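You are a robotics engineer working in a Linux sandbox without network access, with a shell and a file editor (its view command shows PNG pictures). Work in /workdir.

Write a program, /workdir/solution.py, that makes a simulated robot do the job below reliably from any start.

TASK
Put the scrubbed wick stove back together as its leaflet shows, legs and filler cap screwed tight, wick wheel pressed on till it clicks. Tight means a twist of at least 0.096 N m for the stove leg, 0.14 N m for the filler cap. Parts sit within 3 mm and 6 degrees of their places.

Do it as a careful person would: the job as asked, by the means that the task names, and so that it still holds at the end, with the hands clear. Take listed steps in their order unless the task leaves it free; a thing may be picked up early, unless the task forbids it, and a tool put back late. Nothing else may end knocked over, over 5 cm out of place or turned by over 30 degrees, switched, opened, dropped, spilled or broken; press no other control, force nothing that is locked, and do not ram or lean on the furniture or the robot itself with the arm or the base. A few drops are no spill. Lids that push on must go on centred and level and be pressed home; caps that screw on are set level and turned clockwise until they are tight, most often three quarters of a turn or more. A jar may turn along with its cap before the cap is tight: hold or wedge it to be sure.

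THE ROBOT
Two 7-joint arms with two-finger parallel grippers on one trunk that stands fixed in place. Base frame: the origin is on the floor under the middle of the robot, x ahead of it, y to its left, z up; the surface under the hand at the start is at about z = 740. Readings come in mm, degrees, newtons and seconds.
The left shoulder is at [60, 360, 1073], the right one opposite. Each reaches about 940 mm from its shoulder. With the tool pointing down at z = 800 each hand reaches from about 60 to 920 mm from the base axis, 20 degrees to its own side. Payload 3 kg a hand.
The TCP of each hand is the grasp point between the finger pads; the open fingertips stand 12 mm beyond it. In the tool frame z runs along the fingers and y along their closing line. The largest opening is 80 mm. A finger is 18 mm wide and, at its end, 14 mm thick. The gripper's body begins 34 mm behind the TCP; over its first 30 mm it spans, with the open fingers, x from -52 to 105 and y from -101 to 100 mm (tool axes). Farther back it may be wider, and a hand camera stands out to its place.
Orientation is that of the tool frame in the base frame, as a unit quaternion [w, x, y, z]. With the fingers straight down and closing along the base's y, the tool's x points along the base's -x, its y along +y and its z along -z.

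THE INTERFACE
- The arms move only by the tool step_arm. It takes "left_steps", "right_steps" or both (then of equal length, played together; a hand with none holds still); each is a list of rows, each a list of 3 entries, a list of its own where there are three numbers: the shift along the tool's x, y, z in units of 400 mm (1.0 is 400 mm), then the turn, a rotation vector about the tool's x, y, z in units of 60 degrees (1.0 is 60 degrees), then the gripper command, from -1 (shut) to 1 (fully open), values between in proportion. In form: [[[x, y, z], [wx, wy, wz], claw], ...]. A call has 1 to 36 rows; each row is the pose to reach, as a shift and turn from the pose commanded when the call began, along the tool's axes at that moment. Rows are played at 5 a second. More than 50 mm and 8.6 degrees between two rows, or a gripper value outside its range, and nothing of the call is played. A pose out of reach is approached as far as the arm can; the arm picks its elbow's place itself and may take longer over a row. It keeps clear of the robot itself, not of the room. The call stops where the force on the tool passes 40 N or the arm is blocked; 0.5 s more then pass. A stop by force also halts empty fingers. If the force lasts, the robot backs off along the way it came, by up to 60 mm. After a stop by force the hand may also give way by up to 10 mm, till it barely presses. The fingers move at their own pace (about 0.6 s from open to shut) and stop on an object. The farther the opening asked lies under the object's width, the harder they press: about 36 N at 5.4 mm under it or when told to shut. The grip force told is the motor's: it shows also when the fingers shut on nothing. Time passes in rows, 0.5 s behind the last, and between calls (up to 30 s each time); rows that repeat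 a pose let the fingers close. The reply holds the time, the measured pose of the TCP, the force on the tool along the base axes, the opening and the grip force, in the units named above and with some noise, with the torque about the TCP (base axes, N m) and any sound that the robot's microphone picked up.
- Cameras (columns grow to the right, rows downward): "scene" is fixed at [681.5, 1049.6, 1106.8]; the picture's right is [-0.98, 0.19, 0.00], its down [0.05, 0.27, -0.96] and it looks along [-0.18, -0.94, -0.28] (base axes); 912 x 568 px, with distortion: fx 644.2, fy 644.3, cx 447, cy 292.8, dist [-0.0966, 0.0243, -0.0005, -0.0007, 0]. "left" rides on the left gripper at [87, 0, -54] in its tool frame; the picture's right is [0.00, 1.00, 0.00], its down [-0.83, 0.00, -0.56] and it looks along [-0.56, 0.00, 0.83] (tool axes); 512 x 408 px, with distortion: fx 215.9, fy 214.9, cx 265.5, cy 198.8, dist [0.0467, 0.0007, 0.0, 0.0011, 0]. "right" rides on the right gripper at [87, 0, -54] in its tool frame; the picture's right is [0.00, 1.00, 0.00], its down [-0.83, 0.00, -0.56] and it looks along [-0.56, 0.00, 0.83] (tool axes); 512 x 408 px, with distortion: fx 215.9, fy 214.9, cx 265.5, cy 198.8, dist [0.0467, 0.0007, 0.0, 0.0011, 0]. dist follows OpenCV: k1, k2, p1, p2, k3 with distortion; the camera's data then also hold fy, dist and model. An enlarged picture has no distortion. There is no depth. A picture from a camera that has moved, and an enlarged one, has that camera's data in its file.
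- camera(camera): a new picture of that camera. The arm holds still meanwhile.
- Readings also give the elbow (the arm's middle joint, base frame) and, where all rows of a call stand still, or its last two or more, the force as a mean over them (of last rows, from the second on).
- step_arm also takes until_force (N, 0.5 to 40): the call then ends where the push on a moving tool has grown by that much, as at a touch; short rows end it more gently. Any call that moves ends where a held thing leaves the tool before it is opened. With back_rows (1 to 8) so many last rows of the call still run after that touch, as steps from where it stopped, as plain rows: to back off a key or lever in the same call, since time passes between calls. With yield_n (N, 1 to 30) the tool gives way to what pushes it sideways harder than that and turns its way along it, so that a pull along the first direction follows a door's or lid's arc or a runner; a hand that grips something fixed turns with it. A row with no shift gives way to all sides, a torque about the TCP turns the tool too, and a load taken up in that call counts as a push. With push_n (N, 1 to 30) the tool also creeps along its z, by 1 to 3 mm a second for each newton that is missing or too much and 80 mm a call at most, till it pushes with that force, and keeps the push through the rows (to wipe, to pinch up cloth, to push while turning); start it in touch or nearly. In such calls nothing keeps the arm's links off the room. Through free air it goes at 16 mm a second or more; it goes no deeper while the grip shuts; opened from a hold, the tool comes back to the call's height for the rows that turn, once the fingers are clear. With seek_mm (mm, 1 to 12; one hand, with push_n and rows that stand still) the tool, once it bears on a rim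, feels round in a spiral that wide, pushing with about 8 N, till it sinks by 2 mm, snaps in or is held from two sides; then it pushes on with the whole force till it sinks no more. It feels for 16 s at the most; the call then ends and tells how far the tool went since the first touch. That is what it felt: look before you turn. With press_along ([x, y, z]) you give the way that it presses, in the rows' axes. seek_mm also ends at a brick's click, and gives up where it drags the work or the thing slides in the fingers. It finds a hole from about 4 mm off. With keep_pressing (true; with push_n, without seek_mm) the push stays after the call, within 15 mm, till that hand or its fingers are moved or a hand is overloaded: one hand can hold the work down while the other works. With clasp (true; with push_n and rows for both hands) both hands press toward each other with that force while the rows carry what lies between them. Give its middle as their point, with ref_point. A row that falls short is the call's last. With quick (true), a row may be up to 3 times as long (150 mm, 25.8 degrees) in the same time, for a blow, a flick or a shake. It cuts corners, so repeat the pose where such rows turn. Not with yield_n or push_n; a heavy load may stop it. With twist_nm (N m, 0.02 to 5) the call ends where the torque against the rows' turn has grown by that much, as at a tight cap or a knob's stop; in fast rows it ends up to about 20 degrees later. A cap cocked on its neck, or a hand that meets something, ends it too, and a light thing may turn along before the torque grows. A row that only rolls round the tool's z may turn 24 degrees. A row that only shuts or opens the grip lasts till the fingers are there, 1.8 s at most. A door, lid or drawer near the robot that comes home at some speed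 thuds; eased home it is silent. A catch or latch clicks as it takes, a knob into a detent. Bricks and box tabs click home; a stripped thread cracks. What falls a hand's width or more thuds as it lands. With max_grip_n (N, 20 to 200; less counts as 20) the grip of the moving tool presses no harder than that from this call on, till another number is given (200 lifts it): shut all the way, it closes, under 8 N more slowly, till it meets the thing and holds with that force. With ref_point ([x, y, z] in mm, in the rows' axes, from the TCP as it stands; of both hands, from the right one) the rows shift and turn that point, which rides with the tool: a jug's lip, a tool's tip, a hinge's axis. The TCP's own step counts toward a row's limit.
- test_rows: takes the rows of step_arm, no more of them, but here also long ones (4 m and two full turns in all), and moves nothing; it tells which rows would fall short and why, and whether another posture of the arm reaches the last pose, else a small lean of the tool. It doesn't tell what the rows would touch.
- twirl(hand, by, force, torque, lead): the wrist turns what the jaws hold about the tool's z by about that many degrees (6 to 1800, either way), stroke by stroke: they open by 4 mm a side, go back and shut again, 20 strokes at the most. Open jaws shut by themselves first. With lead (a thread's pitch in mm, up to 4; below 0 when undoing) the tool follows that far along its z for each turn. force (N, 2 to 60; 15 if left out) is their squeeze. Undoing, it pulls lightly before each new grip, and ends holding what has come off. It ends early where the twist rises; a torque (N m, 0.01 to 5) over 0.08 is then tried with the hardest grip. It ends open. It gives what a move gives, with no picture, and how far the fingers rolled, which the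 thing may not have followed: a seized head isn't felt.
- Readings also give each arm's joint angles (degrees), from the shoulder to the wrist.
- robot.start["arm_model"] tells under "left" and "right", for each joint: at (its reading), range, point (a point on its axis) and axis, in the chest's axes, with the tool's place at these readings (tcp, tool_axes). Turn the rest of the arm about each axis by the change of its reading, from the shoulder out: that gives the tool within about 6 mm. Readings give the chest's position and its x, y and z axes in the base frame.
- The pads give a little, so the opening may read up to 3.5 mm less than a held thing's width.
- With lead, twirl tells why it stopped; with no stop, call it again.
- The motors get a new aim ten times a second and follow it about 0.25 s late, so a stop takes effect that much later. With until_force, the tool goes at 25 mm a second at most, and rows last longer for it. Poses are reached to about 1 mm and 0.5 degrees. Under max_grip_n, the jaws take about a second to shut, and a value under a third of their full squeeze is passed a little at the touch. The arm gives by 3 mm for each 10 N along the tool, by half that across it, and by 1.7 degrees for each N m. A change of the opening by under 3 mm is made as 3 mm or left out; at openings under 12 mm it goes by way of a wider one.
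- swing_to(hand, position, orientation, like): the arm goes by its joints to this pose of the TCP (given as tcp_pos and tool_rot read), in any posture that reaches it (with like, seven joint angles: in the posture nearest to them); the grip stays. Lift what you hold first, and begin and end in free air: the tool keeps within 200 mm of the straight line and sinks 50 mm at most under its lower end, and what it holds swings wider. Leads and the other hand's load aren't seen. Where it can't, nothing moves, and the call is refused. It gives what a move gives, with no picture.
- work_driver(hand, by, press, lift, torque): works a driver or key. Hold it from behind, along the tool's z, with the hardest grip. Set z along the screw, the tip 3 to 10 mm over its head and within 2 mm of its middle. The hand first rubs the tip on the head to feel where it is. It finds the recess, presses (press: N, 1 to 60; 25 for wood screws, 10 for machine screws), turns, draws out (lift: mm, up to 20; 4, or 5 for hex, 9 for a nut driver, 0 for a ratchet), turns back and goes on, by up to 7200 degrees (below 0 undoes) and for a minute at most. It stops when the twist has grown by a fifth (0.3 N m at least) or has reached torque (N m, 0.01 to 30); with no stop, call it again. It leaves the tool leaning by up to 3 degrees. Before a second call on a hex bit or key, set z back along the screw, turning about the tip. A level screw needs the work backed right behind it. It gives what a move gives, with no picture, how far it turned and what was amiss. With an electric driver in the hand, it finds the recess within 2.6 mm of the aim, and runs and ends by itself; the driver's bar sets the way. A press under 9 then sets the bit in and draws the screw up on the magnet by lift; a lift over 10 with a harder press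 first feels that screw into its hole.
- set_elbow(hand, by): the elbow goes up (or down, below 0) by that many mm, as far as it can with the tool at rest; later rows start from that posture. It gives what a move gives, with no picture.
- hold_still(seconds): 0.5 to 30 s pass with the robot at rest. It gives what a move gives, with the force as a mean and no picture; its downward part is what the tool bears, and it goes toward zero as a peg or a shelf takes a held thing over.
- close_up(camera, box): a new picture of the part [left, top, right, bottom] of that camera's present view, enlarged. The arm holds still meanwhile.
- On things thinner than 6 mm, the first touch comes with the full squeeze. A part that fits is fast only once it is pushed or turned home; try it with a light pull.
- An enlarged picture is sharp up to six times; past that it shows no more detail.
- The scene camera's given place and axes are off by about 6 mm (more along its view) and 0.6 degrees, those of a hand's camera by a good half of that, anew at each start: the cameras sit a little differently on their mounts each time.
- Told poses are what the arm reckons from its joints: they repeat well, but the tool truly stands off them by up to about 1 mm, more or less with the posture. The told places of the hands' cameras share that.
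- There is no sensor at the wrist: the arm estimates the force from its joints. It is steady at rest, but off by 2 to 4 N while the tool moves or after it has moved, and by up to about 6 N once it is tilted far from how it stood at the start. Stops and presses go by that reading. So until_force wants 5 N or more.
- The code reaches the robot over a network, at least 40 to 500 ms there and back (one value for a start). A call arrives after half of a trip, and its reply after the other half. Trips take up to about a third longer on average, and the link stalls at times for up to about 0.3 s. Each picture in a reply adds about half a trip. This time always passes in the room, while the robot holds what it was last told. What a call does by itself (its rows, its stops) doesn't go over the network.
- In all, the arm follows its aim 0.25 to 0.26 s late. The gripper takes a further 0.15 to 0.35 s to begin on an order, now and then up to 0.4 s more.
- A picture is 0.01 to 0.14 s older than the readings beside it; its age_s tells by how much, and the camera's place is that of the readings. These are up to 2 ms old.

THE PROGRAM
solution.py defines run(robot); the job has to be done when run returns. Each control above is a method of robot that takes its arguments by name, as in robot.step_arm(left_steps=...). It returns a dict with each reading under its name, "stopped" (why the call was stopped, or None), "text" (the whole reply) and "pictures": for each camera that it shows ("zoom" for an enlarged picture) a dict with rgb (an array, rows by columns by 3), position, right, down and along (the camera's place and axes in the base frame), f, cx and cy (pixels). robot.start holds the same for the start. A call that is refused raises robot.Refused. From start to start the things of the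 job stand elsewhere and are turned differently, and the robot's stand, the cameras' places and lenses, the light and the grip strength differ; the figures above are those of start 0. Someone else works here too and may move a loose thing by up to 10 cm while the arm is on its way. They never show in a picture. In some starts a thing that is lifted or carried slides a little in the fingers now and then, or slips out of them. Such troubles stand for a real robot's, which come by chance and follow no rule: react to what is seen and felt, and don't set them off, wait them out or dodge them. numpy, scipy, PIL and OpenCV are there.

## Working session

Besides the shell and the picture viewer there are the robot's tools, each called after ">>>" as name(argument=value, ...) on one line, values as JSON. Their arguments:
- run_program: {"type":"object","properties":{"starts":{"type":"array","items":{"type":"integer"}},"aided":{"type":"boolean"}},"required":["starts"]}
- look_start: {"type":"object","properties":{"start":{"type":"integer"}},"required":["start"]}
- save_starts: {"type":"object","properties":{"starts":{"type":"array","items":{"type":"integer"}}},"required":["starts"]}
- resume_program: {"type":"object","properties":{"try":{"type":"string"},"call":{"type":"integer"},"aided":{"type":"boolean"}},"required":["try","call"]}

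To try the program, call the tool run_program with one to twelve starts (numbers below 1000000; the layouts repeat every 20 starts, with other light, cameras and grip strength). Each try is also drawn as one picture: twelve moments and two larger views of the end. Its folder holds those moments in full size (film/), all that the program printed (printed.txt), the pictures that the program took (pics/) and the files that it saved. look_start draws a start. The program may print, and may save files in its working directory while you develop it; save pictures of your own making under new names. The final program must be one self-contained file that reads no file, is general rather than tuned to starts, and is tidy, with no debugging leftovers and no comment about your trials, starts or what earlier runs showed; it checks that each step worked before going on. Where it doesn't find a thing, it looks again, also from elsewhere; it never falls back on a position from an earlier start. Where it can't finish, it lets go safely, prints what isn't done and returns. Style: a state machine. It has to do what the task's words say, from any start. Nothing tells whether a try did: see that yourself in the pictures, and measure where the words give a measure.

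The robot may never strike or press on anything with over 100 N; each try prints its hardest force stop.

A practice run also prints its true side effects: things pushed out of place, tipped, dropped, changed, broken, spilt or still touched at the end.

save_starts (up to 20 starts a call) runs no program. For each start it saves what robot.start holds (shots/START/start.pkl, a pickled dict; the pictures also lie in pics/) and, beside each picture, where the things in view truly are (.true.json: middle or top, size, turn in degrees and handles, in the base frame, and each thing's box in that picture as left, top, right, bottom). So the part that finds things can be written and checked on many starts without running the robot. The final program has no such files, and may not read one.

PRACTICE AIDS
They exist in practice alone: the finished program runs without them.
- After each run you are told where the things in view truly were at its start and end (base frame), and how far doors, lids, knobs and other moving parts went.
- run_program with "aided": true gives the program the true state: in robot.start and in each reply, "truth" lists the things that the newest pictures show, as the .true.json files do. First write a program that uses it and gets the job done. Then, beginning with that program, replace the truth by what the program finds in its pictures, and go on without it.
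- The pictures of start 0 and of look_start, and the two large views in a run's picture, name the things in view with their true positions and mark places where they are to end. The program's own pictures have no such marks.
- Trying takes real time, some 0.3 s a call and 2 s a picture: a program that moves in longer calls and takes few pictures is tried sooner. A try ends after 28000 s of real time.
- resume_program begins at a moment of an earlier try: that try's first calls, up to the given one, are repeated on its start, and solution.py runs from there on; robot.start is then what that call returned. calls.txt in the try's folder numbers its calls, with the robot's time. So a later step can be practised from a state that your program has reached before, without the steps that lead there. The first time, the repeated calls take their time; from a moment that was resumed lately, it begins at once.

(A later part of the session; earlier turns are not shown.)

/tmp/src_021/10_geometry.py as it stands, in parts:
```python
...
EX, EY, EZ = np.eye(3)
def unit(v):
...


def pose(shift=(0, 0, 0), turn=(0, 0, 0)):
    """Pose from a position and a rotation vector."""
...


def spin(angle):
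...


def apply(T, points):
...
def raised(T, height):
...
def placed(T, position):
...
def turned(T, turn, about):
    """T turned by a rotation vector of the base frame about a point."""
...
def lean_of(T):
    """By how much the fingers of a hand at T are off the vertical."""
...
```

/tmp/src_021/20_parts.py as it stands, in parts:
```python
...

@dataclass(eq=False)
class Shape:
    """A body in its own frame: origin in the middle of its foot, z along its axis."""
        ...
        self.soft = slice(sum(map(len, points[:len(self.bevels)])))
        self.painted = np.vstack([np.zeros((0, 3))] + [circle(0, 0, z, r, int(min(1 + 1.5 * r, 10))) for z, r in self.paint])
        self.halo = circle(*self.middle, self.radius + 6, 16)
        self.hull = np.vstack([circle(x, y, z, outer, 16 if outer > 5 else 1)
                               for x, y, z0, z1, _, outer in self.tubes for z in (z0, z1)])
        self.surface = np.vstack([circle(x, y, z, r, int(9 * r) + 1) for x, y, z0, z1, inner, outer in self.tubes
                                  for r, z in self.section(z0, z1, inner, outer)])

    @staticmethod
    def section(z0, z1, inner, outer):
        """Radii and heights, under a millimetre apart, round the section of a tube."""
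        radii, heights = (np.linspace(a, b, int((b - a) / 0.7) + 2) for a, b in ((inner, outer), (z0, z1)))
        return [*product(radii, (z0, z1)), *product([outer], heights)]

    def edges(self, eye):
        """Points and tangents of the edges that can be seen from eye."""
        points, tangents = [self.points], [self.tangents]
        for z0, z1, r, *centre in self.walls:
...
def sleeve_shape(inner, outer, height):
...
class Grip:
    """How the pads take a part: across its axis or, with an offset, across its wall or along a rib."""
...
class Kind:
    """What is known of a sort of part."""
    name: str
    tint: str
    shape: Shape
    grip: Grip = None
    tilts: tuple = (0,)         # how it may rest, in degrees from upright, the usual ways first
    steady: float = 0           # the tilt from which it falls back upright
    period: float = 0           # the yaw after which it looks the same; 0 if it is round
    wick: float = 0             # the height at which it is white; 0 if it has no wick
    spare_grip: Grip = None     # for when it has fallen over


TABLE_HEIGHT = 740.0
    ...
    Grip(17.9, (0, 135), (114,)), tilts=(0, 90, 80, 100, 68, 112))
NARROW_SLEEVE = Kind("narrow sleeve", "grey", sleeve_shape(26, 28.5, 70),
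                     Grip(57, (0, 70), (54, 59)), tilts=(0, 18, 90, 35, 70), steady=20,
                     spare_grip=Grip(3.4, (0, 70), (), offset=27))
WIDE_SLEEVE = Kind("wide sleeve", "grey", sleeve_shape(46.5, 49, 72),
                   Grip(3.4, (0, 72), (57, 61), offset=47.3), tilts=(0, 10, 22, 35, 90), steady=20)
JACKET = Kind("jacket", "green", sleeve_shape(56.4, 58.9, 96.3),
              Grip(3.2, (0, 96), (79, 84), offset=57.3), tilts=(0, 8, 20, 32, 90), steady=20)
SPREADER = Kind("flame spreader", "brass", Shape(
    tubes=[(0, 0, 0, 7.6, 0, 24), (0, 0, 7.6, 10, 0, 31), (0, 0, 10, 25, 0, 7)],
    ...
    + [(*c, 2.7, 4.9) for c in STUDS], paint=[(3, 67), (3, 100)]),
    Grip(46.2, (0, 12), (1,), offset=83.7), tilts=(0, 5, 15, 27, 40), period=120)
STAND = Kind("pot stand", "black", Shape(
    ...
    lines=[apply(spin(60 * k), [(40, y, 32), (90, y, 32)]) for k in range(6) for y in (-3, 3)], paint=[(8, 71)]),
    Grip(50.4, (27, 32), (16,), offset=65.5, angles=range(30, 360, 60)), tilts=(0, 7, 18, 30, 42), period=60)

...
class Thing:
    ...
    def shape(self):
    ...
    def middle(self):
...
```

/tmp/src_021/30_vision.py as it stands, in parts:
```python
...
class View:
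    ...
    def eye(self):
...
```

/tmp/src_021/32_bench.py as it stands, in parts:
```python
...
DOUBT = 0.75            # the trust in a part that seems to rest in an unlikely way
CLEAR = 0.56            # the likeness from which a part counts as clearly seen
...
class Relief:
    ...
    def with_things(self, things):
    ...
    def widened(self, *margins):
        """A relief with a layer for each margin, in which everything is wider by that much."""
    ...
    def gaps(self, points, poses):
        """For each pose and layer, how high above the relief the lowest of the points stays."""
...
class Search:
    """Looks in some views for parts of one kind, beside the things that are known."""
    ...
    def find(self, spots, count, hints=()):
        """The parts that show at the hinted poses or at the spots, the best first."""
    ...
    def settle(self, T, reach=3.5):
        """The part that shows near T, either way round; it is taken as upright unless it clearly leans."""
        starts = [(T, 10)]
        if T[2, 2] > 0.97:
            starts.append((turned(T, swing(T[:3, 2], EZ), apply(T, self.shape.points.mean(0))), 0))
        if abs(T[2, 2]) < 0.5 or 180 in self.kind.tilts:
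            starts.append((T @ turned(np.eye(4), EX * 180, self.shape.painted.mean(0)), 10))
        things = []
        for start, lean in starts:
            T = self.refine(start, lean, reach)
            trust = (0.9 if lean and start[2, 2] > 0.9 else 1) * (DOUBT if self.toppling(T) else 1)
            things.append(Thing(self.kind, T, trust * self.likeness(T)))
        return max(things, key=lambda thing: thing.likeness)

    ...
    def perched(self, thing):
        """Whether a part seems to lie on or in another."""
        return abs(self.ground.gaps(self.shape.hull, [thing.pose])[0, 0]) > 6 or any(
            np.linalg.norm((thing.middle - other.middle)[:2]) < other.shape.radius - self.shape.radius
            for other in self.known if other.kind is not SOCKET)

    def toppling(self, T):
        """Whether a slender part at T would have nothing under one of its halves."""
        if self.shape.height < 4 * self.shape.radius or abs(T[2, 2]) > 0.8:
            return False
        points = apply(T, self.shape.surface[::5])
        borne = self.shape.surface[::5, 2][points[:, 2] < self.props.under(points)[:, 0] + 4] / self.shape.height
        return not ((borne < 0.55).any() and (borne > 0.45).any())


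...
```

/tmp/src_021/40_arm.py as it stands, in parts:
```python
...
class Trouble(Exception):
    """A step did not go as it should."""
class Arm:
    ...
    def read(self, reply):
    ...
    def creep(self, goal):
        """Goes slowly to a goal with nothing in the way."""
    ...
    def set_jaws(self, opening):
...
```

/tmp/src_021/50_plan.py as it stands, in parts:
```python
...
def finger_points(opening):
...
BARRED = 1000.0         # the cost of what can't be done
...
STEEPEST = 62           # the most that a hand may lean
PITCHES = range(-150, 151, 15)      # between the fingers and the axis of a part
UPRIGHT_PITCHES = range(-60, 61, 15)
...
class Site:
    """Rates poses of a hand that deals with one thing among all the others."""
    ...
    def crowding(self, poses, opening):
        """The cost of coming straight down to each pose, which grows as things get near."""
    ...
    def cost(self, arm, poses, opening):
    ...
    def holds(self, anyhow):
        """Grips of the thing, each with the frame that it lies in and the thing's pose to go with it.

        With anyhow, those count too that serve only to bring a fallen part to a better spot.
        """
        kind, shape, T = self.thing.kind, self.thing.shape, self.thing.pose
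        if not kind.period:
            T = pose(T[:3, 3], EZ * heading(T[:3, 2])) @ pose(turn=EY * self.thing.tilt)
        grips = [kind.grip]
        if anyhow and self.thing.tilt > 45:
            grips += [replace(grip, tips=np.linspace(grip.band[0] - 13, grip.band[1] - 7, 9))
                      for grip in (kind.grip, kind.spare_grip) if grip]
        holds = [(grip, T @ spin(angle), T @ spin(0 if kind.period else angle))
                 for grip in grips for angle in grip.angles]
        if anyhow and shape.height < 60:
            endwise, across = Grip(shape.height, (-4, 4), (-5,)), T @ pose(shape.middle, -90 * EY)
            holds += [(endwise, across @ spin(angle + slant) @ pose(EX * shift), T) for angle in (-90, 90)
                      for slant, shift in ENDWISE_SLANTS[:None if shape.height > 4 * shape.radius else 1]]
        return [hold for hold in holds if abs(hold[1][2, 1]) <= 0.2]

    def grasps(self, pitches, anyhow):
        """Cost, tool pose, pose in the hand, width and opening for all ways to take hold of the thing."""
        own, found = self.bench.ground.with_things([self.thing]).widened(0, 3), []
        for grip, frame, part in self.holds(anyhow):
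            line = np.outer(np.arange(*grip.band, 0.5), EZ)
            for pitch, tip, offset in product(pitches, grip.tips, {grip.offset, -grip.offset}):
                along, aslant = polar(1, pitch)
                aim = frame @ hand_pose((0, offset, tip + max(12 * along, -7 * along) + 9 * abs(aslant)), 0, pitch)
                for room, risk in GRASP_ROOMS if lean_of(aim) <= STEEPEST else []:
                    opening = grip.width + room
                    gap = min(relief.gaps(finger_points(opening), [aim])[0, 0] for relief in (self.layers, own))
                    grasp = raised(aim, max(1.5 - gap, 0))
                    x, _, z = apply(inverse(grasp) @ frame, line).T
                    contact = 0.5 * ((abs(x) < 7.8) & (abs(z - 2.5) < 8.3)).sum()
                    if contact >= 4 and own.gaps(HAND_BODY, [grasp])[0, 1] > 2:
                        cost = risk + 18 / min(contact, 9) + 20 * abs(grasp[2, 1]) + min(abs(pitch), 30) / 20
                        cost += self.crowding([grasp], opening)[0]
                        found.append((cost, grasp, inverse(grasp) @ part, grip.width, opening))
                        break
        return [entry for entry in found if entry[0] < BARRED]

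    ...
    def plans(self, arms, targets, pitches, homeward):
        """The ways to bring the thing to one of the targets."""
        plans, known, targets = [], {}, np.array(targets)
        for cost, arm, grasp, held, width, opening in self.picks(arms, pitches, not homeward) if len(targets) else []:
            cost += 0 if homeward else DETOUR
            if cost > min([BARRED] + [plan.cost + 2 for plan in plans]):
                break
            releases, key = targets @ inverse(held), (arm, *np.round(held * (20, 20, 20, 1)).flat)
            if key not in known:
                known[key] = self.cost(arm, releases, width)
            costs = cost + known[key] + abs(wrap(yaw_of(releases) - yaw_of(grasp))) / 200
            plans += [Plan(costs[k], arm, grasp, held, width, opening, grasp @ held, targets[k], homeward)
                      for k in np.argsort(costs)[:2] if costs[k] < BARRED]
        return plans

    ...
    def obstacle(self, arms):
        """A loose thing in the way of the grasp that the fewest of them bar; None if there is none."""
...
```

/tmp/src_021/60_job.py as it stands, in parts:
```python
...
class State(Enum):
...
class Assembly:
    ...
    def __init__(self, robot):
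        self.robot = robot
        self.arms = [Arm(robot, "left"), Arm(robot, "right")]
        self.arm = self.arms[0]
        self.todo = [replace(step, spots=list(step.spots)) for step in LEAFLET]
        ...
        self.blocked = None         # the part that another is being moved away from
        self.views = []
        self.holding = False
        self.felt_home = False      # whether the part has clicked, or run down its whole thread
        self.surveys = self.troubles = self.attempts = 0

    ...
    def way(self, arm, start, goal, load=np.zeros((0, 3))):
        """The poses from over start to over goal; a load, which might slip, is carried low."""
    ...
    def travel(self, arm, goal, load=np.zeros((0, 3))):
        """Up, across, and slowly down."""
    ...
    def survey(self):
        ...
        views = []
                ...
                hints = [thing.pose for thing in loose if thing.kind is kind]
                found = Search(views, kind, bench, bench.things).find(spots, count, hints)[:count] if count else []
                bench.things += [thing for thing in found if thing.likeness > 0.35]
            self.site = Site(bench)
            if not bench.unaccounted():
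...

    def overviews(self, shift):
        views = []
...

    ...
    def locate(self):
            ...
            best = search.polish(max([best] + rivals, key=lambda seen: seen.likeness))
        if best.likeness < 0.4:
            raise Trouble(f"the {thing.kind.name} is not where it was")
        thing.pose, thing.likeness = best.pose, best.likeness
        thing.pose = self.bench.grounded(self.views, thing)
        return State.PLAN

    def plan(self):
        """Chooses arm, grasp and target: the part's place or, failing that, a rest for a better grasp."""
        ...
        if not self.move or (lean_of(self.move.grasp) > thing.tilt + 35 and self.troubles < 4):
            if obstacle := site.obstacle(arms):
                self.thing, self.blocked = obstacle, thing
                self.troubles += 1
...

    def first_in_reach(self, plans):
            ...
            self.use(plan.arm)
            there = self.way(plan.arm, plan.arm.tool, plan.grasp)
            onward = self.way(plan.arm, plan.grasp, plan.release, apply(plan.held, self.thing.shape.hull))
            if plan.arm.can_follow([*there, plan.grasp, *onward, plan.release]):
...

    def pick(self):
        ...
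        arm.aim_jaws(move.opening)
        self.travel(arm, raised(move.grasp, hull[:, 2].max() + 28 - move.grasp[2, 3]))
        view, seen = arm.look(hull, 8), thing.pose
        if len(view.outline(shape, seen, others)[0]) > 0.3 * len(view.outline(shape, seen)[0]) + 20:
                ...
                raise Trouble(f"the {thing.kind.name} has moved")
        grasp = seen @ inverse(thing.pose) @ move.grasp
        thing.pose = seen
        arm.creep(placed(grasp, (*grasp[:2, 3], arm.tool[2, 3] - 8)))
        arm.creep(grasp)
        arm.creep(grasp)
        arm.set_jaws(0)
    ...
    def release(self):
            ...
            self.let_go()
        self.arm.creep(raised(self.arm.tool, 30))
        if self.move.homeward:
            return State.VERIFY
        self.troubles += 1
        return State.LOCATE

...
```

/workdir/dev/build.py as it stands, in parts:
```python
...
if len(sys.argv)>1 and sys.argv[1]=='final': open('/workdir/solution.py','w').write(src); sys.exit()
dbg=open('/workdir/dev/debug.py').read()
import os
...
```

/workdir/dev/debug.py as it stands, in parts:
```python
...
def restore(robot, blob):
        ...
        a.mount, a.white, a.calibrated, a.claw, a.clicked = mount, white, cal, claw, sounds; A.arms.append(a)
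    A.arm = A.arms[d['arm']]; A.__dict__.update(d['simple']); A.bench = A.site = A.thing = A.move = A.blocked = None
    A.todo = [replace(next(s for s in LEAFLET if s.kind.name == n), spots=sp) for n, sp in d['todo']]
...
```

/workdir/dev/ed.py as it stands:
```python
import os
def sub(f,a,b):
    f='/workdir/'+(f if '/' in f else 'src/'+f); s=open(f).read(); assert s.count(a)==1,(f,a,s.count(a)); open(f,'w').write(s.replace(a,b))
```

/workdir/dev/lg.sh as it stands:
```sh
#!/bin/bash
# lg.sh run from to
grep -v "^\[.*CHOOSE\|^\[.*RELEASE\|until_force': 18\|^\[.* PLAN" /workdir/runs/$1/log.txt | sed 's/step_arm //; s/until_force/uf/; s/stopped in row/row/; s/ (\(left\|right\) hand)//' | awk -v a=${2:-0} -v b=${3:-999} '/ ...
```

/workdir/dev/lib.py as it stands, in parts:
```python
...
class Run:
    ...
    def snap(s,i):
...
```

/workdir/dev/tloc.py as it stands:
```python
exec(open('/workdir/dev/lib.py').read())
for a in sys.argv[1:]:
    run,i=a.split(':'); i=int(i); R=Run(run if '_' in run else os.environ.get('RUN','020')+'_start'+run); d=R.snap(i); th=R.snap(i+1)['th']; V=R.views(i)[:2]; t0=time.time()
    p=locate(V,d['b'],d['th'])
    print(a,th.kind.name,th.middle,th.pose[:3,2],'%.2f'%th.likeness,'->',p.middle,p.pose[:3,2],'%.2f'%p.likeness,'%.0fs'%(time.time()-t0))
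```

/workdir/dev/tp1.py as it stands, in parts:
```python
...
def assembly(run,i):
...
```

```bash
cd /workdir; cat > /tmp/e1.py <<'E'
exec(open('/workdir/dev/ed.py').read())
# parts
sub('20_parts.py','''    spare_grip: Grip = None     # for when it has fallen over
''','''    spare_grip: Grip = None     # for when it has fallen over
    reversible: bool = False    # whether its two ends are alike
''')
sub('20_parts.py','''NARROW_SLEEVE = Kind("narrow sleeve", "grey", sleeve_shape(26, 28.5, 70),
                     Grip(57, (0, 70), (54, 59)), tilts=(0, 18, 90, 35, 70), steady=20,
                     spare_grip=Grip(3.4, (0, 70), (), offset=27))
WIDE_SLEEVE = Kind("wide sleeve", "grey", sleeve_shape(46.5, 49, 72),
                   Grip(3.4, (0, 72), (57, 61), offset=47.3), tilts=(0, 10, 22, 35, 90), steady=20)
JACKET = Kind("jacket", "green", sleeve_shape(56.4, 58.9, 96.3),
              Grip(3.2, (0, 96), (79, 84), offset=57.3), tilts=(0, 8, 20, 32, 90), steady=20)
''','''NARROW_SLEEVE = Kind("narrow sleeve", "grey", sleeve_shape(26, 28.5, 70), Grip(57, (0, 70), (54, 59)),
                     tilts=(0, 18, 90, 35, 70), steady=20, spare_grip=Grip(3.4, (0, 70), (), 27), reversible=True)
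WIDE_SLEEVE = Kind("wide sleeve", "grey", sleeve_shape(46.5, 49, 72), Grip(3.4, (0, 72), (57, 61), 47.3),
                   tilts=(0, 10, 22, 35, 90), steady=30, reversible=True)
JACKET = Kind("jacket", "green", sleeve_shape(56.4, 58.9, 96.3), Grip(3.2, (0, 96), (79, 84), 57.3),
              tilts=(0, 8, 20, 32, 90), steady=30, reversible=True)
''')
sub('20_parts.py','''tilts=(0, 5, 15, 27, 40), period=120)''','''tilts=(0, 5, 15, 27, 40, 180), steady=75, period=120)''')
sub('20_parts.py','''    Grip(50.4, (27, 32), (16,), offset=65.5, angles=range(30, 360, 60)), tilts=(0, 7, 18, 30, 42), period=60)''',
'''    Grip(50.4, (27, 32), (16,), offset=65.5, angles=range(30, 360, 60)), tilts=(0, 7, 18, 30, 42, 180), steady=75,
    period=60, spare_grip=Grip(7, (0, 14.6), (), offset=71, angles=range(0, 360, 60)))''')
sub('20_parts.py','''    @staticmethod
    def section(''','''    @staticmethod
    def section(''')
# plan
sub('50_plan.py','''@dataclass
class Plan:''','''def doorstep(tool, kind, part):
    """From where a hand comes to a part at a pose, and leaves it: fingers go lengthwise into a ring on its side."""
    return tool @ pose(-EZ * kind.shape.radius) if kind.grip.offset and abs(part[2, 2]) < 0.5 else tool


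@dataclass
class Plan:''')
sub('50_plan.py','''        holds = [(grip, T @ spin(angle), T @ spin(0 if kind.period else angle))
                 for grip in grips for angle in grip.angles]
''','''        ends = [T] + [T @ turned(np.eye(4), EX * 180, shape.middle)] * (kind.reversible and self.thing.tilt > 45)
        holds = [(grip, end @ spin(angle), end @ spin(angle - angle % (kind.period or 1)))
                 for end in ends for grip in grips for angle in grip.angles]
''')
sub('50_plan.py','''                    gap = min(relief.gaps(finger_points(opening), [aim])[0, 0] for relief in (self.layers, own))
''','''                    gap = min(relief.gaps(finger_points(opening), [T])[0, 0]
                              for relief, T in ((self.layers, aim), (own, doorstep(aim, kind, part))))
''')
sub('50_plan.py','''                        cost += self.crowding([grasp], opening)[0]
''','''                        cost += self.crowding([grasp, doorstep(grasp, kind, part)], opening).max()
''')
sub('50_plan.py','''        own, found = self.bench.ground.with_things([self.thing]).widened(0, 3), []
''','''        kind, own, found = self.thing.kind, self.bench.ground.with_things([self.thing]).widened(0, 3), []
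''')
# job
sub('60_job.py','''            there = self.way(plan.arm, plan.arm.tool, plan.grasp)
''','''            there = self.way(plan.arm, plan.arm.tool, doorstep(plan.grasp, self.thing.kind, plan.origin))
''')
sub('60_job.py','''        self.travel(arm, raised(move.grasp, hull[:, 2].max() + 28 - move.grasp[2, 3]))
''','''        entry = doorstep(move.grasp, thing.kind, thing.pose)
        self.travel(arm, raised(entry, hull[:, 2].max() + 28 - entry[2, 3]))
''')
sub('60_job.py','''        grasp = seen @ inverse(thing.pose) @ move.grasp
        thing.pose = seen
        arm.creep(placed(grasp, (*grasp[:2, 3], arm.tool[2, 3] - 8)))
        arm.creep(grasp)
''','''        entry, grasp = seen @ inverse(thing.pose) @ [entry, move.grasp]
        thing.pose = seen
        arm.creep(placed(entry, (*entry[:2, 3], arm.tool[2, 3] - 8)))
        arm.creep(entry)
''')
sub('60_job.py','''        self.arm.creep(raised(self.arm.tool, 30))
        if self.move.homeward:
            return State.VERIFY
''','''        if not self.move.homeward:
            self.arm.creep(doorstep(self.arm.tool, self.thing.kind, self.thing.pose))
        self.arm.creep(raised(self.arm.tool, 30))
        if self.move.homeward:
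            return State.VERIFY
''')
sub('32_bench.py','''(DOUBT if self.toppling(T) else 1)''','''(DOUBT if self.toppling(T) or self.sunk(T) else 1)''')
sub('32_bench.py','''    def toppling(self, T):''','''    def sunk(self, T):
        """Whether a part at T would reach into the ground."""
        return self.ground.gaps(self.shape.hull, [T])[0, 0] < -6

    def toppling(self, T):''')
sub('32_bench.py','''        return abs(self.ground.gaps(self.shape.hull, [thing.pose])[0, 0]) > 6 or any(''','''        return self.ground.gaps(self.shape.hull, [thing.pose])[0, 0] > 6 or any(''')
E
python /tmp/e1.py; RUN=021 python dev/tloc.py 54:331 020_start22:304 020_start29:304 2>&1 | tail; python dev/tp1.py 021_start51:239 021_start51:238 2>&1 | tail; python dev/drops.py 020 | grep -n "stand\|start" | cut -c1-150 | head -40
```

```text
54:331 pot stand [ 647.5  -176.47  784.04] [-0. -0.  1.] 0.71 -> [ 647.56 -176.51  766.7 ] [-0.  0. -1.] 0.82 31s
Traceback (most recent call last):
  File "/workdir/dev/tloc.py", line 3, in <module>
    run,i=a.split(':'); i=int(i); R=Run(run if '_' in run else os.environ.get('RUN','020')+'_start'+run); d=R.snap(i); th=R.snap(i+1)['th']; V=R.views(i)[:2]; t0=time.time()
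                                                                                                            ~~~~~~^^^
  File "<string>", line 36, in snap
IndexError: list index out of range
021_start51:239
  jacket         [ 577. -170.  808.] tilt  90 r cost 10.3 w3 yaw  126> 109 lean 45>45 HOME 0.3s
021_start51:238
  jacket         [ 578. -170.  807.] tilt  90 r cost 10.2 w3 yaw  126> 109 lean 45>45 HOME 0.3s
1:== 020_start20
2:== 020_start22
11:== 020_start24
17:== 020_start26
28:282 pot stand r4/22 z1004: 286@(641,-421,765)t0l0.93 OK
29:== 020_start29
43:304 pot stand r20/24 z1004: 308@(669,-241,776)t6l0.42 310!stand has moved 314@(669,-242,782)t0l0.71 316!the pot stand 320@(669,-241,775)t6l0.43 322
44:== 020_start31
52:== 020_start33
65:298 pot stand r6/22 z1006: 302@(659,-380,766)t0l0.83 OK
66:== 020_start34
78:245 pot stand r5/21 z1003: 249@(694,-331,766)t0l0.90 OK
79:== 020_start36
88:== 020_start37
94:== 020_start38
107:264 pot stand r15/23 z1004: 268@(582,-180,767)t0l0.57 270!stand has moved 274@(576,-177,767)t0l0.91 OK
108:== 020_start45
```

```bash
cd /workdir; python dev/tloc.py 020_start29:308 020_start29:314 020_start29:320 2>&1 | tail -3; cat > /tmp/q3.py <<'E'
exec(open('/workdir/dev/tp1.py').read().split("if __name__=='__main__':\n  for a in sys.argv[1:]:\n    run,i,*name=a.split(':'); i=int(i); A,R")[0])
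rng=np.random.default_rng(1)
R=Run('019_start104')
for name,tilt in (('pot stand',180),('top plate',180),('jacket',90),('wide sleeve',90)):
    i=[k for k,s in enumerate(R.snaps) if s[1]=='PLAN' and R.snap(k)['th'].kind.name==name][-1]
    print(name,i)
    for n in range(6):
        A,_=assembly('019_start104',i); th=A.thing; S=Site(A.bench,th)
        while True:
            T=pose((*rng.uniform(A.bench.mat[0],A.bench.mat[1]),0),EZ*rng.uniform(0,360))@pose(turn=EY*tilt)@pose(-th.shape.middle,EZ*rng.uniform(0,360))
            T=raised(T,750-apply(T,th.shape.hull)[:,2].min())
            if S.layers.gaps(th.shape.surface[::9],[T])[0,1]>-1: break
        th.pose=T
        def show1():
            A.site=Site(A.bench,th); t0=time.time()
            try: st=A.plan()
            except Trouble as e: print('  !!',e,th.middle.round(),'%.0fs'%(time.time()-t0)); return
            m=A.move
            if st is not State.PICK: print('  ->',st,A.thing.kind.name); return
            print(f'  {th.middle.round()} {m.arm.side[0]} cost {m.cost:4.1f} w{m.width:.0f} z{m.grasp[2,3]:.0f} lean {lean_of(m.grasp):2.0f}>{lean_of(m.release):2.0f} tilt {Thing(th.kind,m.target).tilt:.0f} {"HOME" if m.homeward else "REST "+str(m.target[:2,3].round())} {time.time()-t0:.1f}s')
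        show1()
E
python /tmp/q3.py
```

```text
020_start29:308 pot stand [ 668.8  -240.68  775.56] [-0.1   0.01  1.  ] 0.42 -> [ 668.89 -241.87  765.22] [-0.  0. -1.] 0.85 30s
020_start29:314 pot stand [ 668.84 -242.11  782.3 ] [ 0. -0.  1.] 0.71 -> [ 668.95 -242.06  764.95] [-0.01  0.   -1.  ] 0.82 28s
020_start29:320 pot stand [ 668.56 -240.67  775.37] [-0.1   0.01  1.  ] 0.43 -> [ 668.73 -241.81  765.06] [ 0.  0. -1.] 0.86 10s
pot stand 174
  [674. 340. 766.] l cost 24.2 w7 z784 lean 45>60 tilt 75 REST [669. 268.] 2.0s
  [ 688. -471.  766.] r cost 22.5 w7 z784 lean 45>60 tilt 75 REST [ 724. -260.] 2.0s
  [ 760. -249.  766.] r cost 23.4 w7 z781 lean 45>60 tilt 75 REST [ 658. -340.] 2.0s
  [549. 358. 766.] r cost 24.0 w7 z781 lean 45>60 tilt 75 REST [ 673. -335.] 2.1s
  [714. 188. 766.] l cost 25.4 w7 z784 lean 45>60 tilt 75 REST [658. 270.] 1.9s
  [721. 254. 766.] l cost 25.1 w7 z784 lean 45>60 tilt 75 REST [669. 268.] 2.1s
top plate 166
  [797. 262. 757.] l cost 17.2 w46 z767 lean 30>45 tilt 105 REST [666. 260.] 11.6s
  [ 589. -489.  757.] r cost 19.7 w46 z767 lean 30>45 tilt 105 REST [ 626. -300.] 13.4s
  [779. 352. 757.] l cost 17.1 w46 z767 lean 30>45 tilt 105 REST [662. 248.] 13.3s
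  [732. 313. 757.] l cost 17.2 w46 z767 lean 30>45 tilt 105 REST [662. 248.] 13.4s
  [ 781. -195.  757.] r cost 20.4 w46 z767 lean 30>47 tilt 105 REST [ 628. -297.] 10.3s
  [701. 243. 757.] l cost 17.4 w46 z767 lean 30>45 tilt 105 REST [666. 260.] 12.7s
jacket 150
  [ 678. -223.  809.] r cost 11.7 w3 z809 lean 45>45 tilt 0 HOME 0.2s
  [563. 374. 809.] r cost 11.2 w3 z809 lean 45>45 tilt 0 HOME 0.4s
  [ 721. -160.  809.] r cost 12.0 w3 z809 lean 45>45 tilt 0 HOME 0.2s
  [ 497. -228.  809.] r cost 10.4 w3 z809 lean 45>45 tilt 0 HOME 0.3s
  [795.  37. 809.] l cost 13.2 w3 z809 lean 45>45 tilt 0 HOME 0.3s
  [799. 149. 808.] l cost 14.2 w3 z808 lean 45>45 tilt 0 HOME 0.2s
wide sleeve 142
  [ 503. -331.  799.] r cost 23.4 w3 z799 lean 45>45 tilt 0 REST [ 591. -255.] 2.1s
  [548. 342. 799.] l cost 18.3 w3 z799 lean 60>30 tilt 0 HOME 2.8s
  [ 507. -341.  798.] r cost 23.5 w3 z798 lean 45>45 tilt 0 REST [ 591. -255.] 1.9s
  [ 584. -263.  798.] r cost 20.8 w3 z798 lean 60>30 tilt 0 HOME 2.9s
  !! no way to take the wide sleeve [756.  77. 798.] 20s
  [645. 107. 799.] l cost 18.7 w3 z799 lean 60>30 tilt 0 HOME 3.0s
```

```bash
cd /workdir; cat > /tmp/e2.py <<'E'
exec(open('/workdir/dev/ed.py').read())
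sub('20_parts.py','tilts=(0, 5, 15, 27, 40, 180), steady=75','tilts=(0, 5, 15, 27, 40, 180), steady=82')
sub('50_plan.py','PITCHES = range(-150, 151, 15)      # between','PITCHES = [*range(-150, 151, 15), -142, 142]    # between')
sub('60_job.py','''        self.views = []
''','''        self.phantoms = []          # doubtful finds that came to nothing
        self.views = []
''')
sub('60_job.py','''                found = Search(views, kind, bench, bench.things).find(spots, count, hints)[:count] if count else []
                bench.things += [thing for thing in found if thing.likeness > 0.35]
''','''                found = Search(views, kind, bench, bench.things).find(spots, count, hints) if count else []
                bench.things += sorted((thing for thing in found if thing.likeness > 0.35), key=self.doubt)[:count]
''')
sub('60_job.py','''    def overviews(self, shift):''','''    def doubt(self, thing):
        """Ranks a find the lower, the more often one like it has come to nothing."""
        letdowns = [old for old in self.phantoms
                    if old.kind is thing.kind and np.linalg.norm(old.middle - thing.middle) < 20]
        return 0.15 * len(letdowns) - thing.likeness

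    def overviews(self, shift):''')
sub('60_job.py','''        if best.likeness < 0.4:
            raise Trouble(f"the {thing.kind.name} is not where it was")
        thing.pose, thing.likeness = best.pose, best.likeness
''','''        thing.likeness = best.likeness
        if best.likeness < 0.4:
            raise Trouble(f"the {thing.kind.name} is not where it was")
        thing.pose = best.pose
''')
sub('60_job.py','''            if obstacle := site.obstacle(arms):
''','''            if obstacle := (thing.likeness > CLEAR or self.troubles > 3) and site.obstacle(arms):
''')
sub('60_job.py','''        self.holding = False
        arm.set_jaws(arm.opening + 6)
''','''        if self.thing and not self.thing.seated and self.thing.likeness < CLEAR:
            self.phantoms.append(self.thing)
        self.holding = False
        arm.set_jaws(arm.opening + 6)
''')
sub('dev/debug.py','A.bench = A.site = A.thing = A.move = A.blocked = None','A.bench = A.site = A.thing = A.move = A.blocked = None; A.phantoms = []; A.felt_home = False')
E
python /tmp/e2.py; sed -i "s/for name,tilt in .*/for name,tilt in (('top plate',180),):/" /tmp/q3.py; python /tmp/q3.py; LIMIT=7 python dev/build.py runs/021_start54 331
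```

```text
top plate 166
  [674. 340. 757.] l cost 21.1 w46 z767 lean 38>60 tilt 82 REST [665. 261.] 13.4s
  [549. 358. 757.] l cost 21.4 w46 z767 lean 38>60 tilt 82 REST [665. 261.] 13.8s
  [714. 188. 757.] l cost 22.3 w46 z767 lean 38>61 tilt 82 REST [665. 261.] 13.1s
  [721. 254. 757.] l cost 21.6 w46 z767 lean 38>60 tilt 82 REST [665. 261.] 12.8s
  [797. 262. 757.] l cost 21.3 w46 z767 lean 38>60 tilt 82 REST [665. 261.] 12.1s
  [ 589. -489.  757.] r cost 23.9 w46 z767 lean 38>61 tilt 82 REST [ 625. -301.] 13.1s
resume at call 1622 LOCATE
```

>>> resume_program(try="021_start54", call=1622)

```text
start 54: the program ran to its end; ended at 4224 s after 220 calls; force stops 0; side effects: stove inner was dropped, not set down; stove outer was dropped, not set down; stove support was dropped, not set down; picture: runs/022_start54/film.png
truly, at the start (base frame, mm): brass wick holder middle [430.0, 164.0, 760.0], turned 21.0 degrees; brass wick holder middle [484.0, 317.0, 770.0], turned 7.0 degrees; brass wick holder middle [578.0, 240.0, 770.0], turned -119.0 degrees; brass wick holder middle [569.0, 210.0, 770.0], turned -32.0 degrees; brass wick holder middle [526.0, 491.0, 760.0], turned -25.0 degrees; brass wick holder middle [533.0, 393.0, 770.0], turned -76.0 degrees; wick trough middle [525.0, -155.0, 762.0], turned -90.0 degrees; narrow flame sleeve middle [796.0, 72.0, 785.0], turned -132.0 degrees; wide flame sleeve middle [728.0, 173.0, 786.0], turned -90.0 degrees; chimney jacket middle [725.0, -100.0, 798.0], turned -90.0 degrees; flame spreader middle [447.0, -284.0, 762.0], turned 119.0 degrees; stove top plate middle [720.0, 436.0, 757.0], turned 129.0 degrees; pot stand middle [693.0, -329.0, 766.0], turned 94.0 degrees; fuel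 strainer middle [447.0, -384.0, 761.0], turned 58.0 degrees; stove leg middle [495.0, 350.0, 823.0], turned -90.0 degrees; stove leg middle [495.0, 400.0, 823.0], turned -90.0 degrees
truly, at the end (base frame, mm): brass wick holder middle [585.0, 63.0, 822.0], turned 25.0 degrees; brass wick holder middle [521.0, 63.0, 822.0], turned 3.0 degrees; brass wick holder middle [586.0, 26.0, 822.0], turned -121.0 degrees; brass wick holder middle [553.0, 81.0, 822.0], turned 146.0 degrees; brass wick holder middle [522.0, 26.0, 822.0], turned -53.0 degrees; brass wick holder middle [554.0, 7.0, 822.0], turned -72.0 degrees; wick trough middle [553.0, 44.0, 834.0], turned -90.0 degrees; narrow flame sleeve middle [553.0, 43.0, 861.0], turned 51.0 degrees; wide flame sleeve middle [553.0, 44.0, 862.0], turned -42.0 degrees; chimney jacket middle [553.0, 44.0, 874.0], turned -112.0 degrees; flame spreader middle [554.0, 44.0, 901.0], turned 120.0 degrees; stove top plate middle [554.0, 44.0, 945.0], turned 150.0 degrees; pot stand middle [554.0, 45.0, 956.0], turned -89.0 degrees; stove leg middle [643.0, 46.0, 875.0], turned -87.0 degrees; stove leg middle [510.0, -34.0, 875.0], turned -83.0 degrees; stove leg middle [507.0, 122.0, 875.0], turned -82.0 degrees
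locate: the pot stand is not where it was
release: stopped in row 1 (right hand): the held thing left the tool; the commanded pose is now the measured one
locate: the pot stand is not where it was
```

```bash
cd /workdir; W=220 dev/lg.sh 022_start54
```

```text
[0] #1622 t0 r3874 LOCATE pot stand
    at [ 647.42 -176.59  766.71] by [ -0.1   -0.08 -16.55] tilt 179.7 like 0.80 45s
    #1627 test_rows right hand would fall short: row 15, 16, 17, 18, 19, 20, 21 (row 15: joint 2, 7 at its end (1 is at the shoulder); short by 3.0 mm and 70.0 degrees; a
    #1628 test_rows right hand would fall short: row 15, 16, 17, 18, 19, 20, 21 (row 15: joint 2, 7 at its end (1 is at the shoulder); short by 3.0 mm and 70.0 degrees; a
    #1629 test_rows right hand would fall short: row 10, 11, 12, 13, 14, 15, 16, 17, 18, 19, 20 (row 10: joint 7 at its end (1 is at the shoulder); short by 1.0 mm and 67
    #1630 test_rows right hand would fall short: row 10, 11, 12, 13, 14, 15, 16, 17, 18, 19, 20, 21 (row 10: joint 7 at its end (1 is at the shoulder); short by 1.0 mm an
    #1631 test_rows right hand would fall short: row 15, 16, 17, 18, 19, 20, 21 (row 15: joint 2, 7 at its end (1 is at the shoulder); short by 3.0 mm and 70.0 degrees; a
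    #1632 test_rows right hand would fall short: row 15, 16, 17, 18, 19, 20, 21 (row 15: joint 2, 7 at its end (1 is at the shoulder); short by 2.0 mm and 76.0 degrees; a
    #1633 test_rows right hand would fall short: row 10, 11, 12, 13, 16, 17, 18, 19, 20, 21 (row 10: joint 7 at its end (1 is at the shoulder); short by 1.0 mm and 47.0 d
    right cost 25.0 yaw 17>100 lean 45>60 home False -> PICK
[2] #1634 t3611 r3950 PICK pot stand
    last look [ 0.12  0.43 -0.  ] width 8.8 joints [ 13.  68.  -1.  50.  -3. 108.  -5.]
[3] #1643 t3668 r3974 CARRY pot stand
    #1645 set_elbow {'hand': 'right', 'by': 28.92} p[703.9, -228.1, 855.0] F[3.8, 0.5, -2.0] w8.7 
    #1647 in hand: shift [ 3.63 -0.05  1.22] turn [-0.09  0.15 -0.79] support 0.52
[4] #1647 t3675 r3983 SEAT pot stand
    #1650 in hand: shift [ 0.7   0.14 -0.49] turn [-0.07 -0.08 -1.02] support 0.53
    #1652 {'uf': 7} p[704.0, -228.4, 837.1] F[1.8, 1.1, -1.0] w8.7 
    left 0.6 side [-0.03 -0.11] F [ 1.8  1.1 -1. ]
[6] #1656 t3696 r4033 LOCATE pot stand
  !!!! the pot stand is not where it was
[7] #1660 t3704 r4073 RECOVER pot stand
    #1662 {'uf': 25} p[574.8, -224.3, 1033.3] F[2.1, -0.6, 1.2] w79.9 
[8] #1662 t3738 r4097 SURVEY 
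    #1678 set_elbow {'hand': 'right', 'by': 9.02} p[449.7, -373.9, 1281.3] F[4.3, 0.6, 2.5] w79.9 
    stove True [-0.05 -0.25] yaw 0.83 support 0.76
    t stand [572, -228, 766] 180 l0.94 55s
[10] #1693 t3801 r4168 LOCATE pot stand
    at [ 571.41 -228.39  767.62] by [-0.26 -0.29  2.02] tilt 179.0 like 0.84 32s
    right cost 22.3 yaw 0>100 lean 44>60 home False -> PICK
[12] #1698 t3807 r4221 PICK pot stand
    last look [ 0.36 -0.05 -0.  ] width 9.0 joints [ 4. 43.  1. 95.  3. 86.  4.]
[13] #1707 t3861 r4245 CARRY pot stand
    #1709 set_elbow {'hand': 'right', 'by': 27.01} p[683.8, -228.1, 854.6] F[3.6, 0.6, -2.6] w8.8 
    #1711 in hand: shift [3.42 0.14 2.29] turn [ 0.8  -0.09 -0.94] support 0.57
[14] #1711 t3868 r4254 SEAT pot stand
    #1714 in hand: shift [-0.02  0.03 -0.21] turn [ 0.04  0.5  -0.24] support 0.55
    #1716 {'uf': 7} p[684.0, -228.5, 836.6] F[2.7, 1.5, -1.1] w8.8 
    left 0.6 side [ 0.01 -0.95] F [ 2.7  1.5 -1.1]
    #1719 {'uf': 12} p[698.8, -303.5, 878.3] F[3.2, 1.3, -3.3] w18.8 row 1: the held thing left the tool
  !!!! row 1: the held thing left the tool; the commanded pose is now the measured one
[16] #1719 t3884 r4289 RECOVER pot stand
    #1721 {'uf': 25} p[698.7, -303.8, 938.6] F[2.0, -0.1, -3.7] w26.6 
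[17] #1721 t3890 r4294 SURVEY 
    stove True [0.06 0.14] yaw 0.79 support 0.73
    t stand [659, -126, 766] 180 l0.92 107s
[19] #1751 t3961 r4423 LOCATE pot stand
    at [ 659.56 -125.37  766.39] by [0.31 0.39 0.15] tilt 179.9 like 0.86 26s
    right cost 23.1 yaw -22>100 lean 45>60 home False -> PICK
[21] #1757 t3968 r4467 PICK pot stand
    last look [-0.31 -0.23 -0.  ] width 9.0 joints [11. 54. -2. 76. 23. 92. 22.]
[22] #1766 t4014 r4495 CARRY pot stand
    #1769 in hand: shift [ 3.64 -0.01  1.82] turn [ 0.4   0.03 -1.17] support 0.54
[23] #1769 t4021 r4506 SEAT pot stand
    #1772 in hand: shift [ 0.57  0.02 -0.42] turn [-0.03  0.05 -0.82] support 0.51
    #1774 {'uf': 7} p[703.3, -228.9, 836.1] F[4.7, 0.1, -2.6] w8.7 
    left 0.0 side [-0.78  0.13] F [ 4.7  0.1 -2.6]
[25] #1778 t4041 r4552 LOCATE pot stand
  !!!! the pot stand is not where it was
[26] #1782 t4048 r4582 RECOVER pot stand
    #1784 {'uf': 25} p[575.1, -225.0, 1033.7] F[2.5, -0.3, 0.7] w79.9 
[27] #1784 t4075 r4601 SURVEY 
    stove True [-0.07 -0.03] yaw 0.82 support 0.74
    t stand [793, -368, 761] 5 l0.81 58s
[29] #1814 t4142 r4677 LOCATE pot stand
    at [ 792.02 -368.51  763.22] by [-0.72 -0.03  1.89] tilt 5.4 like 0.81 42s
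    right cost 4.7 yaw -24>1 lean 5>0 home True -> PICK
[31] #1819 t4150 r4737 PICK pot stand
    last look [-0.12 -0.28 -0.  ] width 51.8 joints [  1.  52. -10.  80.  12.  54.  11.]
[32] #1827 t4198 r4758 CARRY pot stand
    #1830 in hand: shift [-0.4   0.41  0.46] turn [-0.3   0.12  0.06] support 0.63
    stove True [0.59 0.26] yaw 1.03 support 0.62
[33] #1830 t4204 r4769 SEAT pot stand
    #1833 in hand: shift [-0.11  0.07  0.07] turn [ 0.02 -0.15  0.17] support 0.57
    stove True [-0.01  0.07] yaw 1.03 support 0.70
    #1835 {'uf': 7} p[555.7, -21.4, 970.6] F[4.5, -1.0, -1.1] w51.8 
    left -0.3 side [-0.08 -0.5 ] F [ 4.5 -1.  -1.1]
[35] #1837 t4214 r4782 VERIFY pot stand
    stove True [-0.35  0.42] yaw 0.87 support 0.74
    sits [  0.31   0.12 189.82] tilt 0.0 support 0.76 CHOOSE
[37] #1841 t4219 r4788 FINISH pot stand
END 4224.0 918
```

View /workdir/runs/022_start54/film.png

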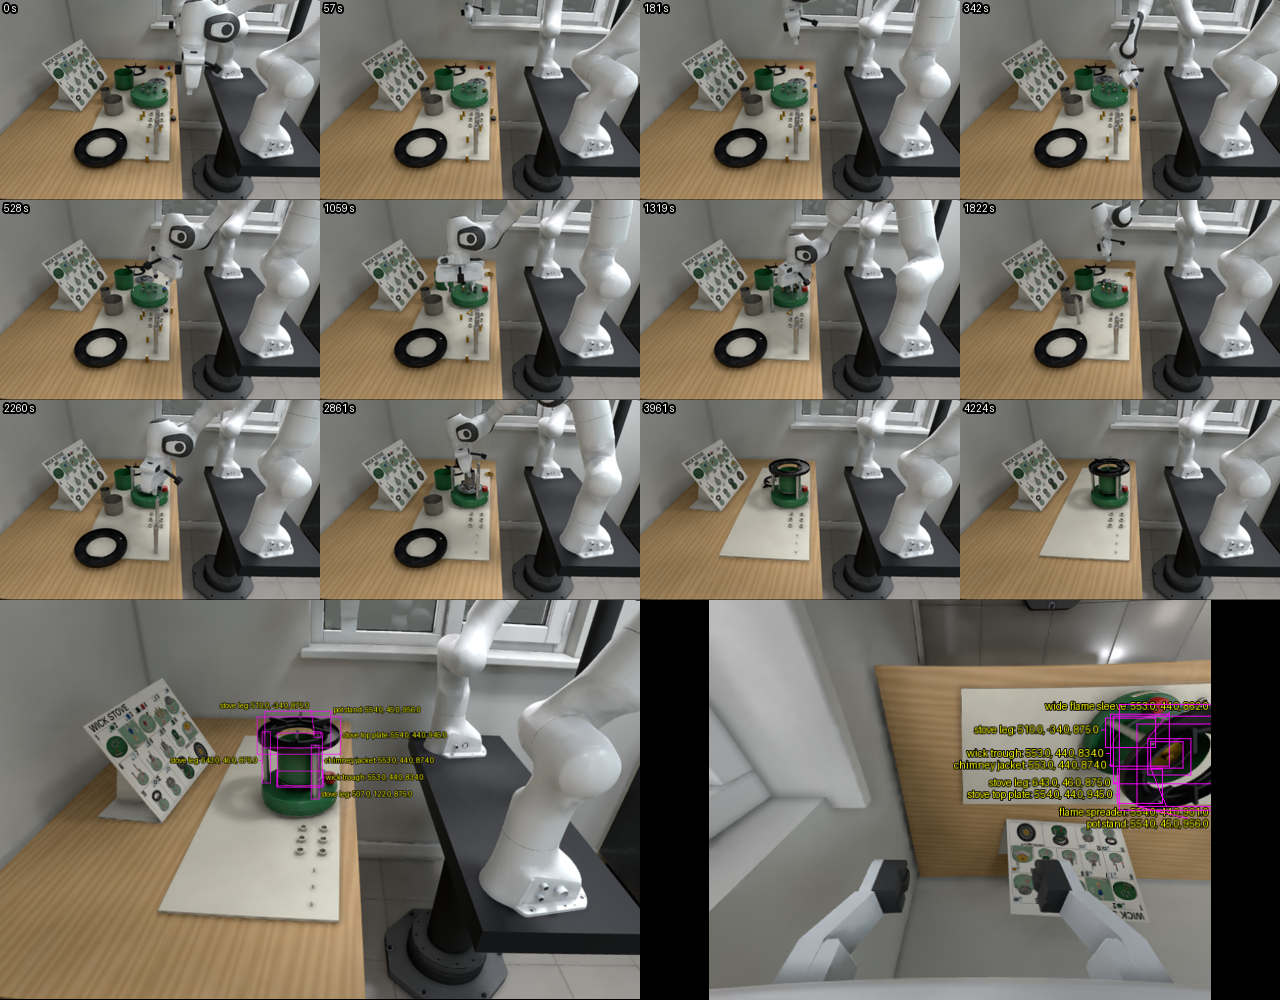

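```bash
cd /workdir; cat > /tmp/e3.py <<'E'
exec(open('/workdir/dev/ed.py').read())
sub('50_plan.py','''    """From where a hand comes to a part at a pose, and leaves it: fingers go lengthwise into a ring on its side."""
    return tool @ pose(-EZ * kind.shape.radius) if kind.grip.offset and abs(part[2, 2]) < 0.5 else tool
''','''    """From where a hand comes to a part at a pose, and leaves it: fingers go level into a ring on its side."""
    if not kind.grip.offset or abs(part[2, 2]) > 0.5:
        return tool
    return pose(-unit(tool[:3, 2] * (1, 1, 0)) * (2 * kind.shape.radius - 55)) @ tool
''')
sub('50_plan.py','''                known[key] = self.cost(arm, releases, width)
''','''                known[key] = self.cost(arm, releases, width)
                for k in np.flatnonzero((known[key] < BARRED) & (abs(targets[:, 2, 2]) < 0.5)):
                    known[key][k] += self.cost(arm, [doorstep(releases[k], kind, targets[k])], width)[0] // BARRED * BARRED
''')
E
python - <<'E'
exec(open('/workdir/dev/ed.py').read())
sub('50_plan.py','''    """From where a hand comes to a part at a pose, and leaves it: fingers go lengthwise into a ring on its side."""
    return tool @ pose(-EZ * kind.shape.radius) if kind.grip.offset and abs(part[2, 2]) < 0.5 else tool
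''','''    """From where a hand comes to a part at a pose, and leaves it: fingers go level into a ring on its side."""
    if not kind.grip.offset or abs(part[2, 2]) > 0.5:
        return tool
    return pose(-unit(tool[:3, 2] * (1, 1, 0)) * (2 * kind.shape.radius - 55)) @ tool
''')
sub('50_plan.py','''                known[key] = self.cost(arm, releases, width)
''','''                known[key] = self.cost(arm, releases, width)
                if kind.grip.offset and not homeward:
                    exits = [doorstep(T, kind, target) for T, target in zip(releases, targets)]
                    known[key] = np.maximum(known[key], self.cost(arm, exits, width))
''')
sub('50_plan.py','''        plans, known, targets = [], {}, np.array(targets)
''','''        kind, plans, known, targets = self.thing.kind, [], {}, np.array(targets)
''')
E
sed -i "s/for name,tilt in .*/for name,tilt in (('pot stand',180),('jacket',90),('wide sleeve',90)):/" /tmp/q3.py; python /tmp/q3.py; LIMIT=7 python dev/build.py runs/021_start54 331
```

```text
pot stand 174
  [674. 340. 766.] l cost 24.3 w7 z784 lean 45>60 tilt 75 REST [664. 270.] 4.1s
  [ 688. -471.  766.] r cost 23.4 w7 z784 lean 45>60 tilt 75 REST [ 713. -258.] 3.8s
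  [ 760. -249.  766.] r cost 24.2 w7 z784 lean 45>60 tilt 75 REST [ 709. -255.] 3.8s
  [549. 358. 766.] l cost 24.1 w7 z784 lean 45>60 tilt 75 REST [664. 270.] 4.3s
  [714. 188. 766.] l cost 25.4 w7 z784 lean 45>60 tilt 75 REST [658. 270.] 3.7s
  [721. 254. 766.] l cost 25.2 w7 z784 lean 45>60 tilt 75 REST [658. 270.] 3.8s
jacket 150
  !! no way to take the jacket [792. -47. 809.] 5s
  [544. 225. 808.] l cost 12.5 w3 z808 lean 45>45 tilt 0 HOME 0.7s
  [560. 210. 808.] l cost 12.5 w3 z808 lean 45>45 tilt 0 HOME 0.6s
  [ 589. -489.  808.] r cost 10.6 w3 z808 lean 45>45 tilt 0 HOME 0.4s
  [ 790. -247.  809.] r cost 12.2 w3 z809 lean 45>45 tilt 0 HOME 0.5s
  [ 811. -123.  808.] r cost 15.0 w3 z808 lean 45>45 tilt 0 HOME 0.3s
wide sleeve 142
  [ 625. -217.  799.] r cost 21.2 w3 z799 lean 60>30 tilt 0 HOME 3.4s
  [ 633. -490.  799.] r cost 21.2 w3 z799 lean 45>45 tilt 0 REST [ 551. -315.] 2.9s
  [ 593. -219.  799.] r cost 21.9 w3 z799 lean 60>30 tilt 0 HOME 2.8s
  [597. 250. 799.] l cost 18.4 w3 z799 lean 60>30 tilt 0 HOME 4.4s
  [563. 374. 799.] l cost 18.5 w3 z799 lean 60>30 tilt 0 HOME 4.2s
  [ 497. -228.  799.] l cost 18.7 w3 z799 lean 60>30 tilt 0 HOME 4.3s
resume at call 1622 LOCATE
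```

```bash
cd /workdir; python - <<'E'
exec(open('/workdir/dev/ed.py').read())
sub('50_plan.py','(2 * kind.shape.radius - 55))','1.2 * kind.shape.radius)')
E
LIMIT=7 python dev/build.py runs/021_start54 331
```

```text
resume at call 1622 LOCATE
```

>>> resume_program(try="021_start54", call=1622)

```text
start 54: the program ran to its end; ended at 4052 s after 160 calls; force stops 0; side effects: none; picture: runs/023_start54/film.png
truly, at the start (base frame, mm): brass wick holder middle [430.0, 164.0, 760.0], turned 21.0 degrees; brass wick holder middle [484.0, 317.0, 770.0], turned 7.0 degrees; brass wick holder middle [578.0, 240.0, 770.0], turned -119.0 degrees; brass wick holder middle [569.0, 210.0, 770.0], turned -32.0 degrees; brass wick holder middle [526.0, 491.0, 760.0], turned -25.0 degrees; brass wick holder middle [533.0, 393.0, 770.0], turned -76.0 degrees; wick trough middle [525.0, -155.0, 762.0], turned -90.0 degrees; narrow flame sleeve middle [796.0, 72.0, 785.0], turned -132.0 degrees; wide flame sleeve middle [728.0, 173.0, 786.0], turned -90.0 degrees; chimney jacket middle [725.0, -100.0, 798.0], turned -90.0 degrees; flame spreader middle [447.0, -284.0, 762.0], turned 119.0 degrees; stove top plate middle [720.0, 436.0, 757.0], turned 129.0 degrees; pot stand middle [693.0, -329.0, 766.0], turned 94.0 degrees; fuel strainer middle [447.0, -384.0, 761.0], turned 58.0 degrees; stove leg middle [495.0, 350.0, 823.0], turned -90.0 degrees; stove leg middle [495.0, 400.0, 823.0], turned -90.0 degrees
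truly, at the end (base frame, mm): brass wick holder middle [585.0, 63.0, 822.0], turned 25.0 degrees; brass wick holder middle [521.0, 63.0, 822.0], turned 3.0 degrees; brass wick holder middle [586.0, 26.0, 822.0], turned -121.0 degrees; brass wick holder middle [553.0, 81.0, 822.0], turned 146.0 degrees; brass wick holder middle [554.0, 7.0, 822.0], turned -72.0 degrees; wick trough middle [553.0, 44.0, 834.0], turned -90.0 degrees; narrow flame sleeve middle [553.0, 43.0, 861.0], turned 51.0 degrees; wide flame sleeve middle [553.0, 44.0, 862.0], turned -42.0 degrees; chimney jacket middle [553.0, 44.0, 874.0], turned -112.0 degrees; flame spreader middle [554.0, 44.0, 901.0], turned 120.0 degrees; stove top plate middle [554.0, 44.0, 945.0], turned 150.0 degrees; pot stand middle [554.0, 45.0, 956.0], turned 31.0 degrees; stove leg middle [643.0, 46.0, 875.0], turned -87.0 degrees; stove leg middle [510.0, -34.0, 875.0], turned -83.0 degrees; stove leg middle [507.0, 122.0, 875.0], turned -83.0 degrees; filler cap middle [470.0, 43.0, 820.0], turned 20.0 degrees
locate: the pot stand is not where it was
locate: the pot stand is not where it was
```

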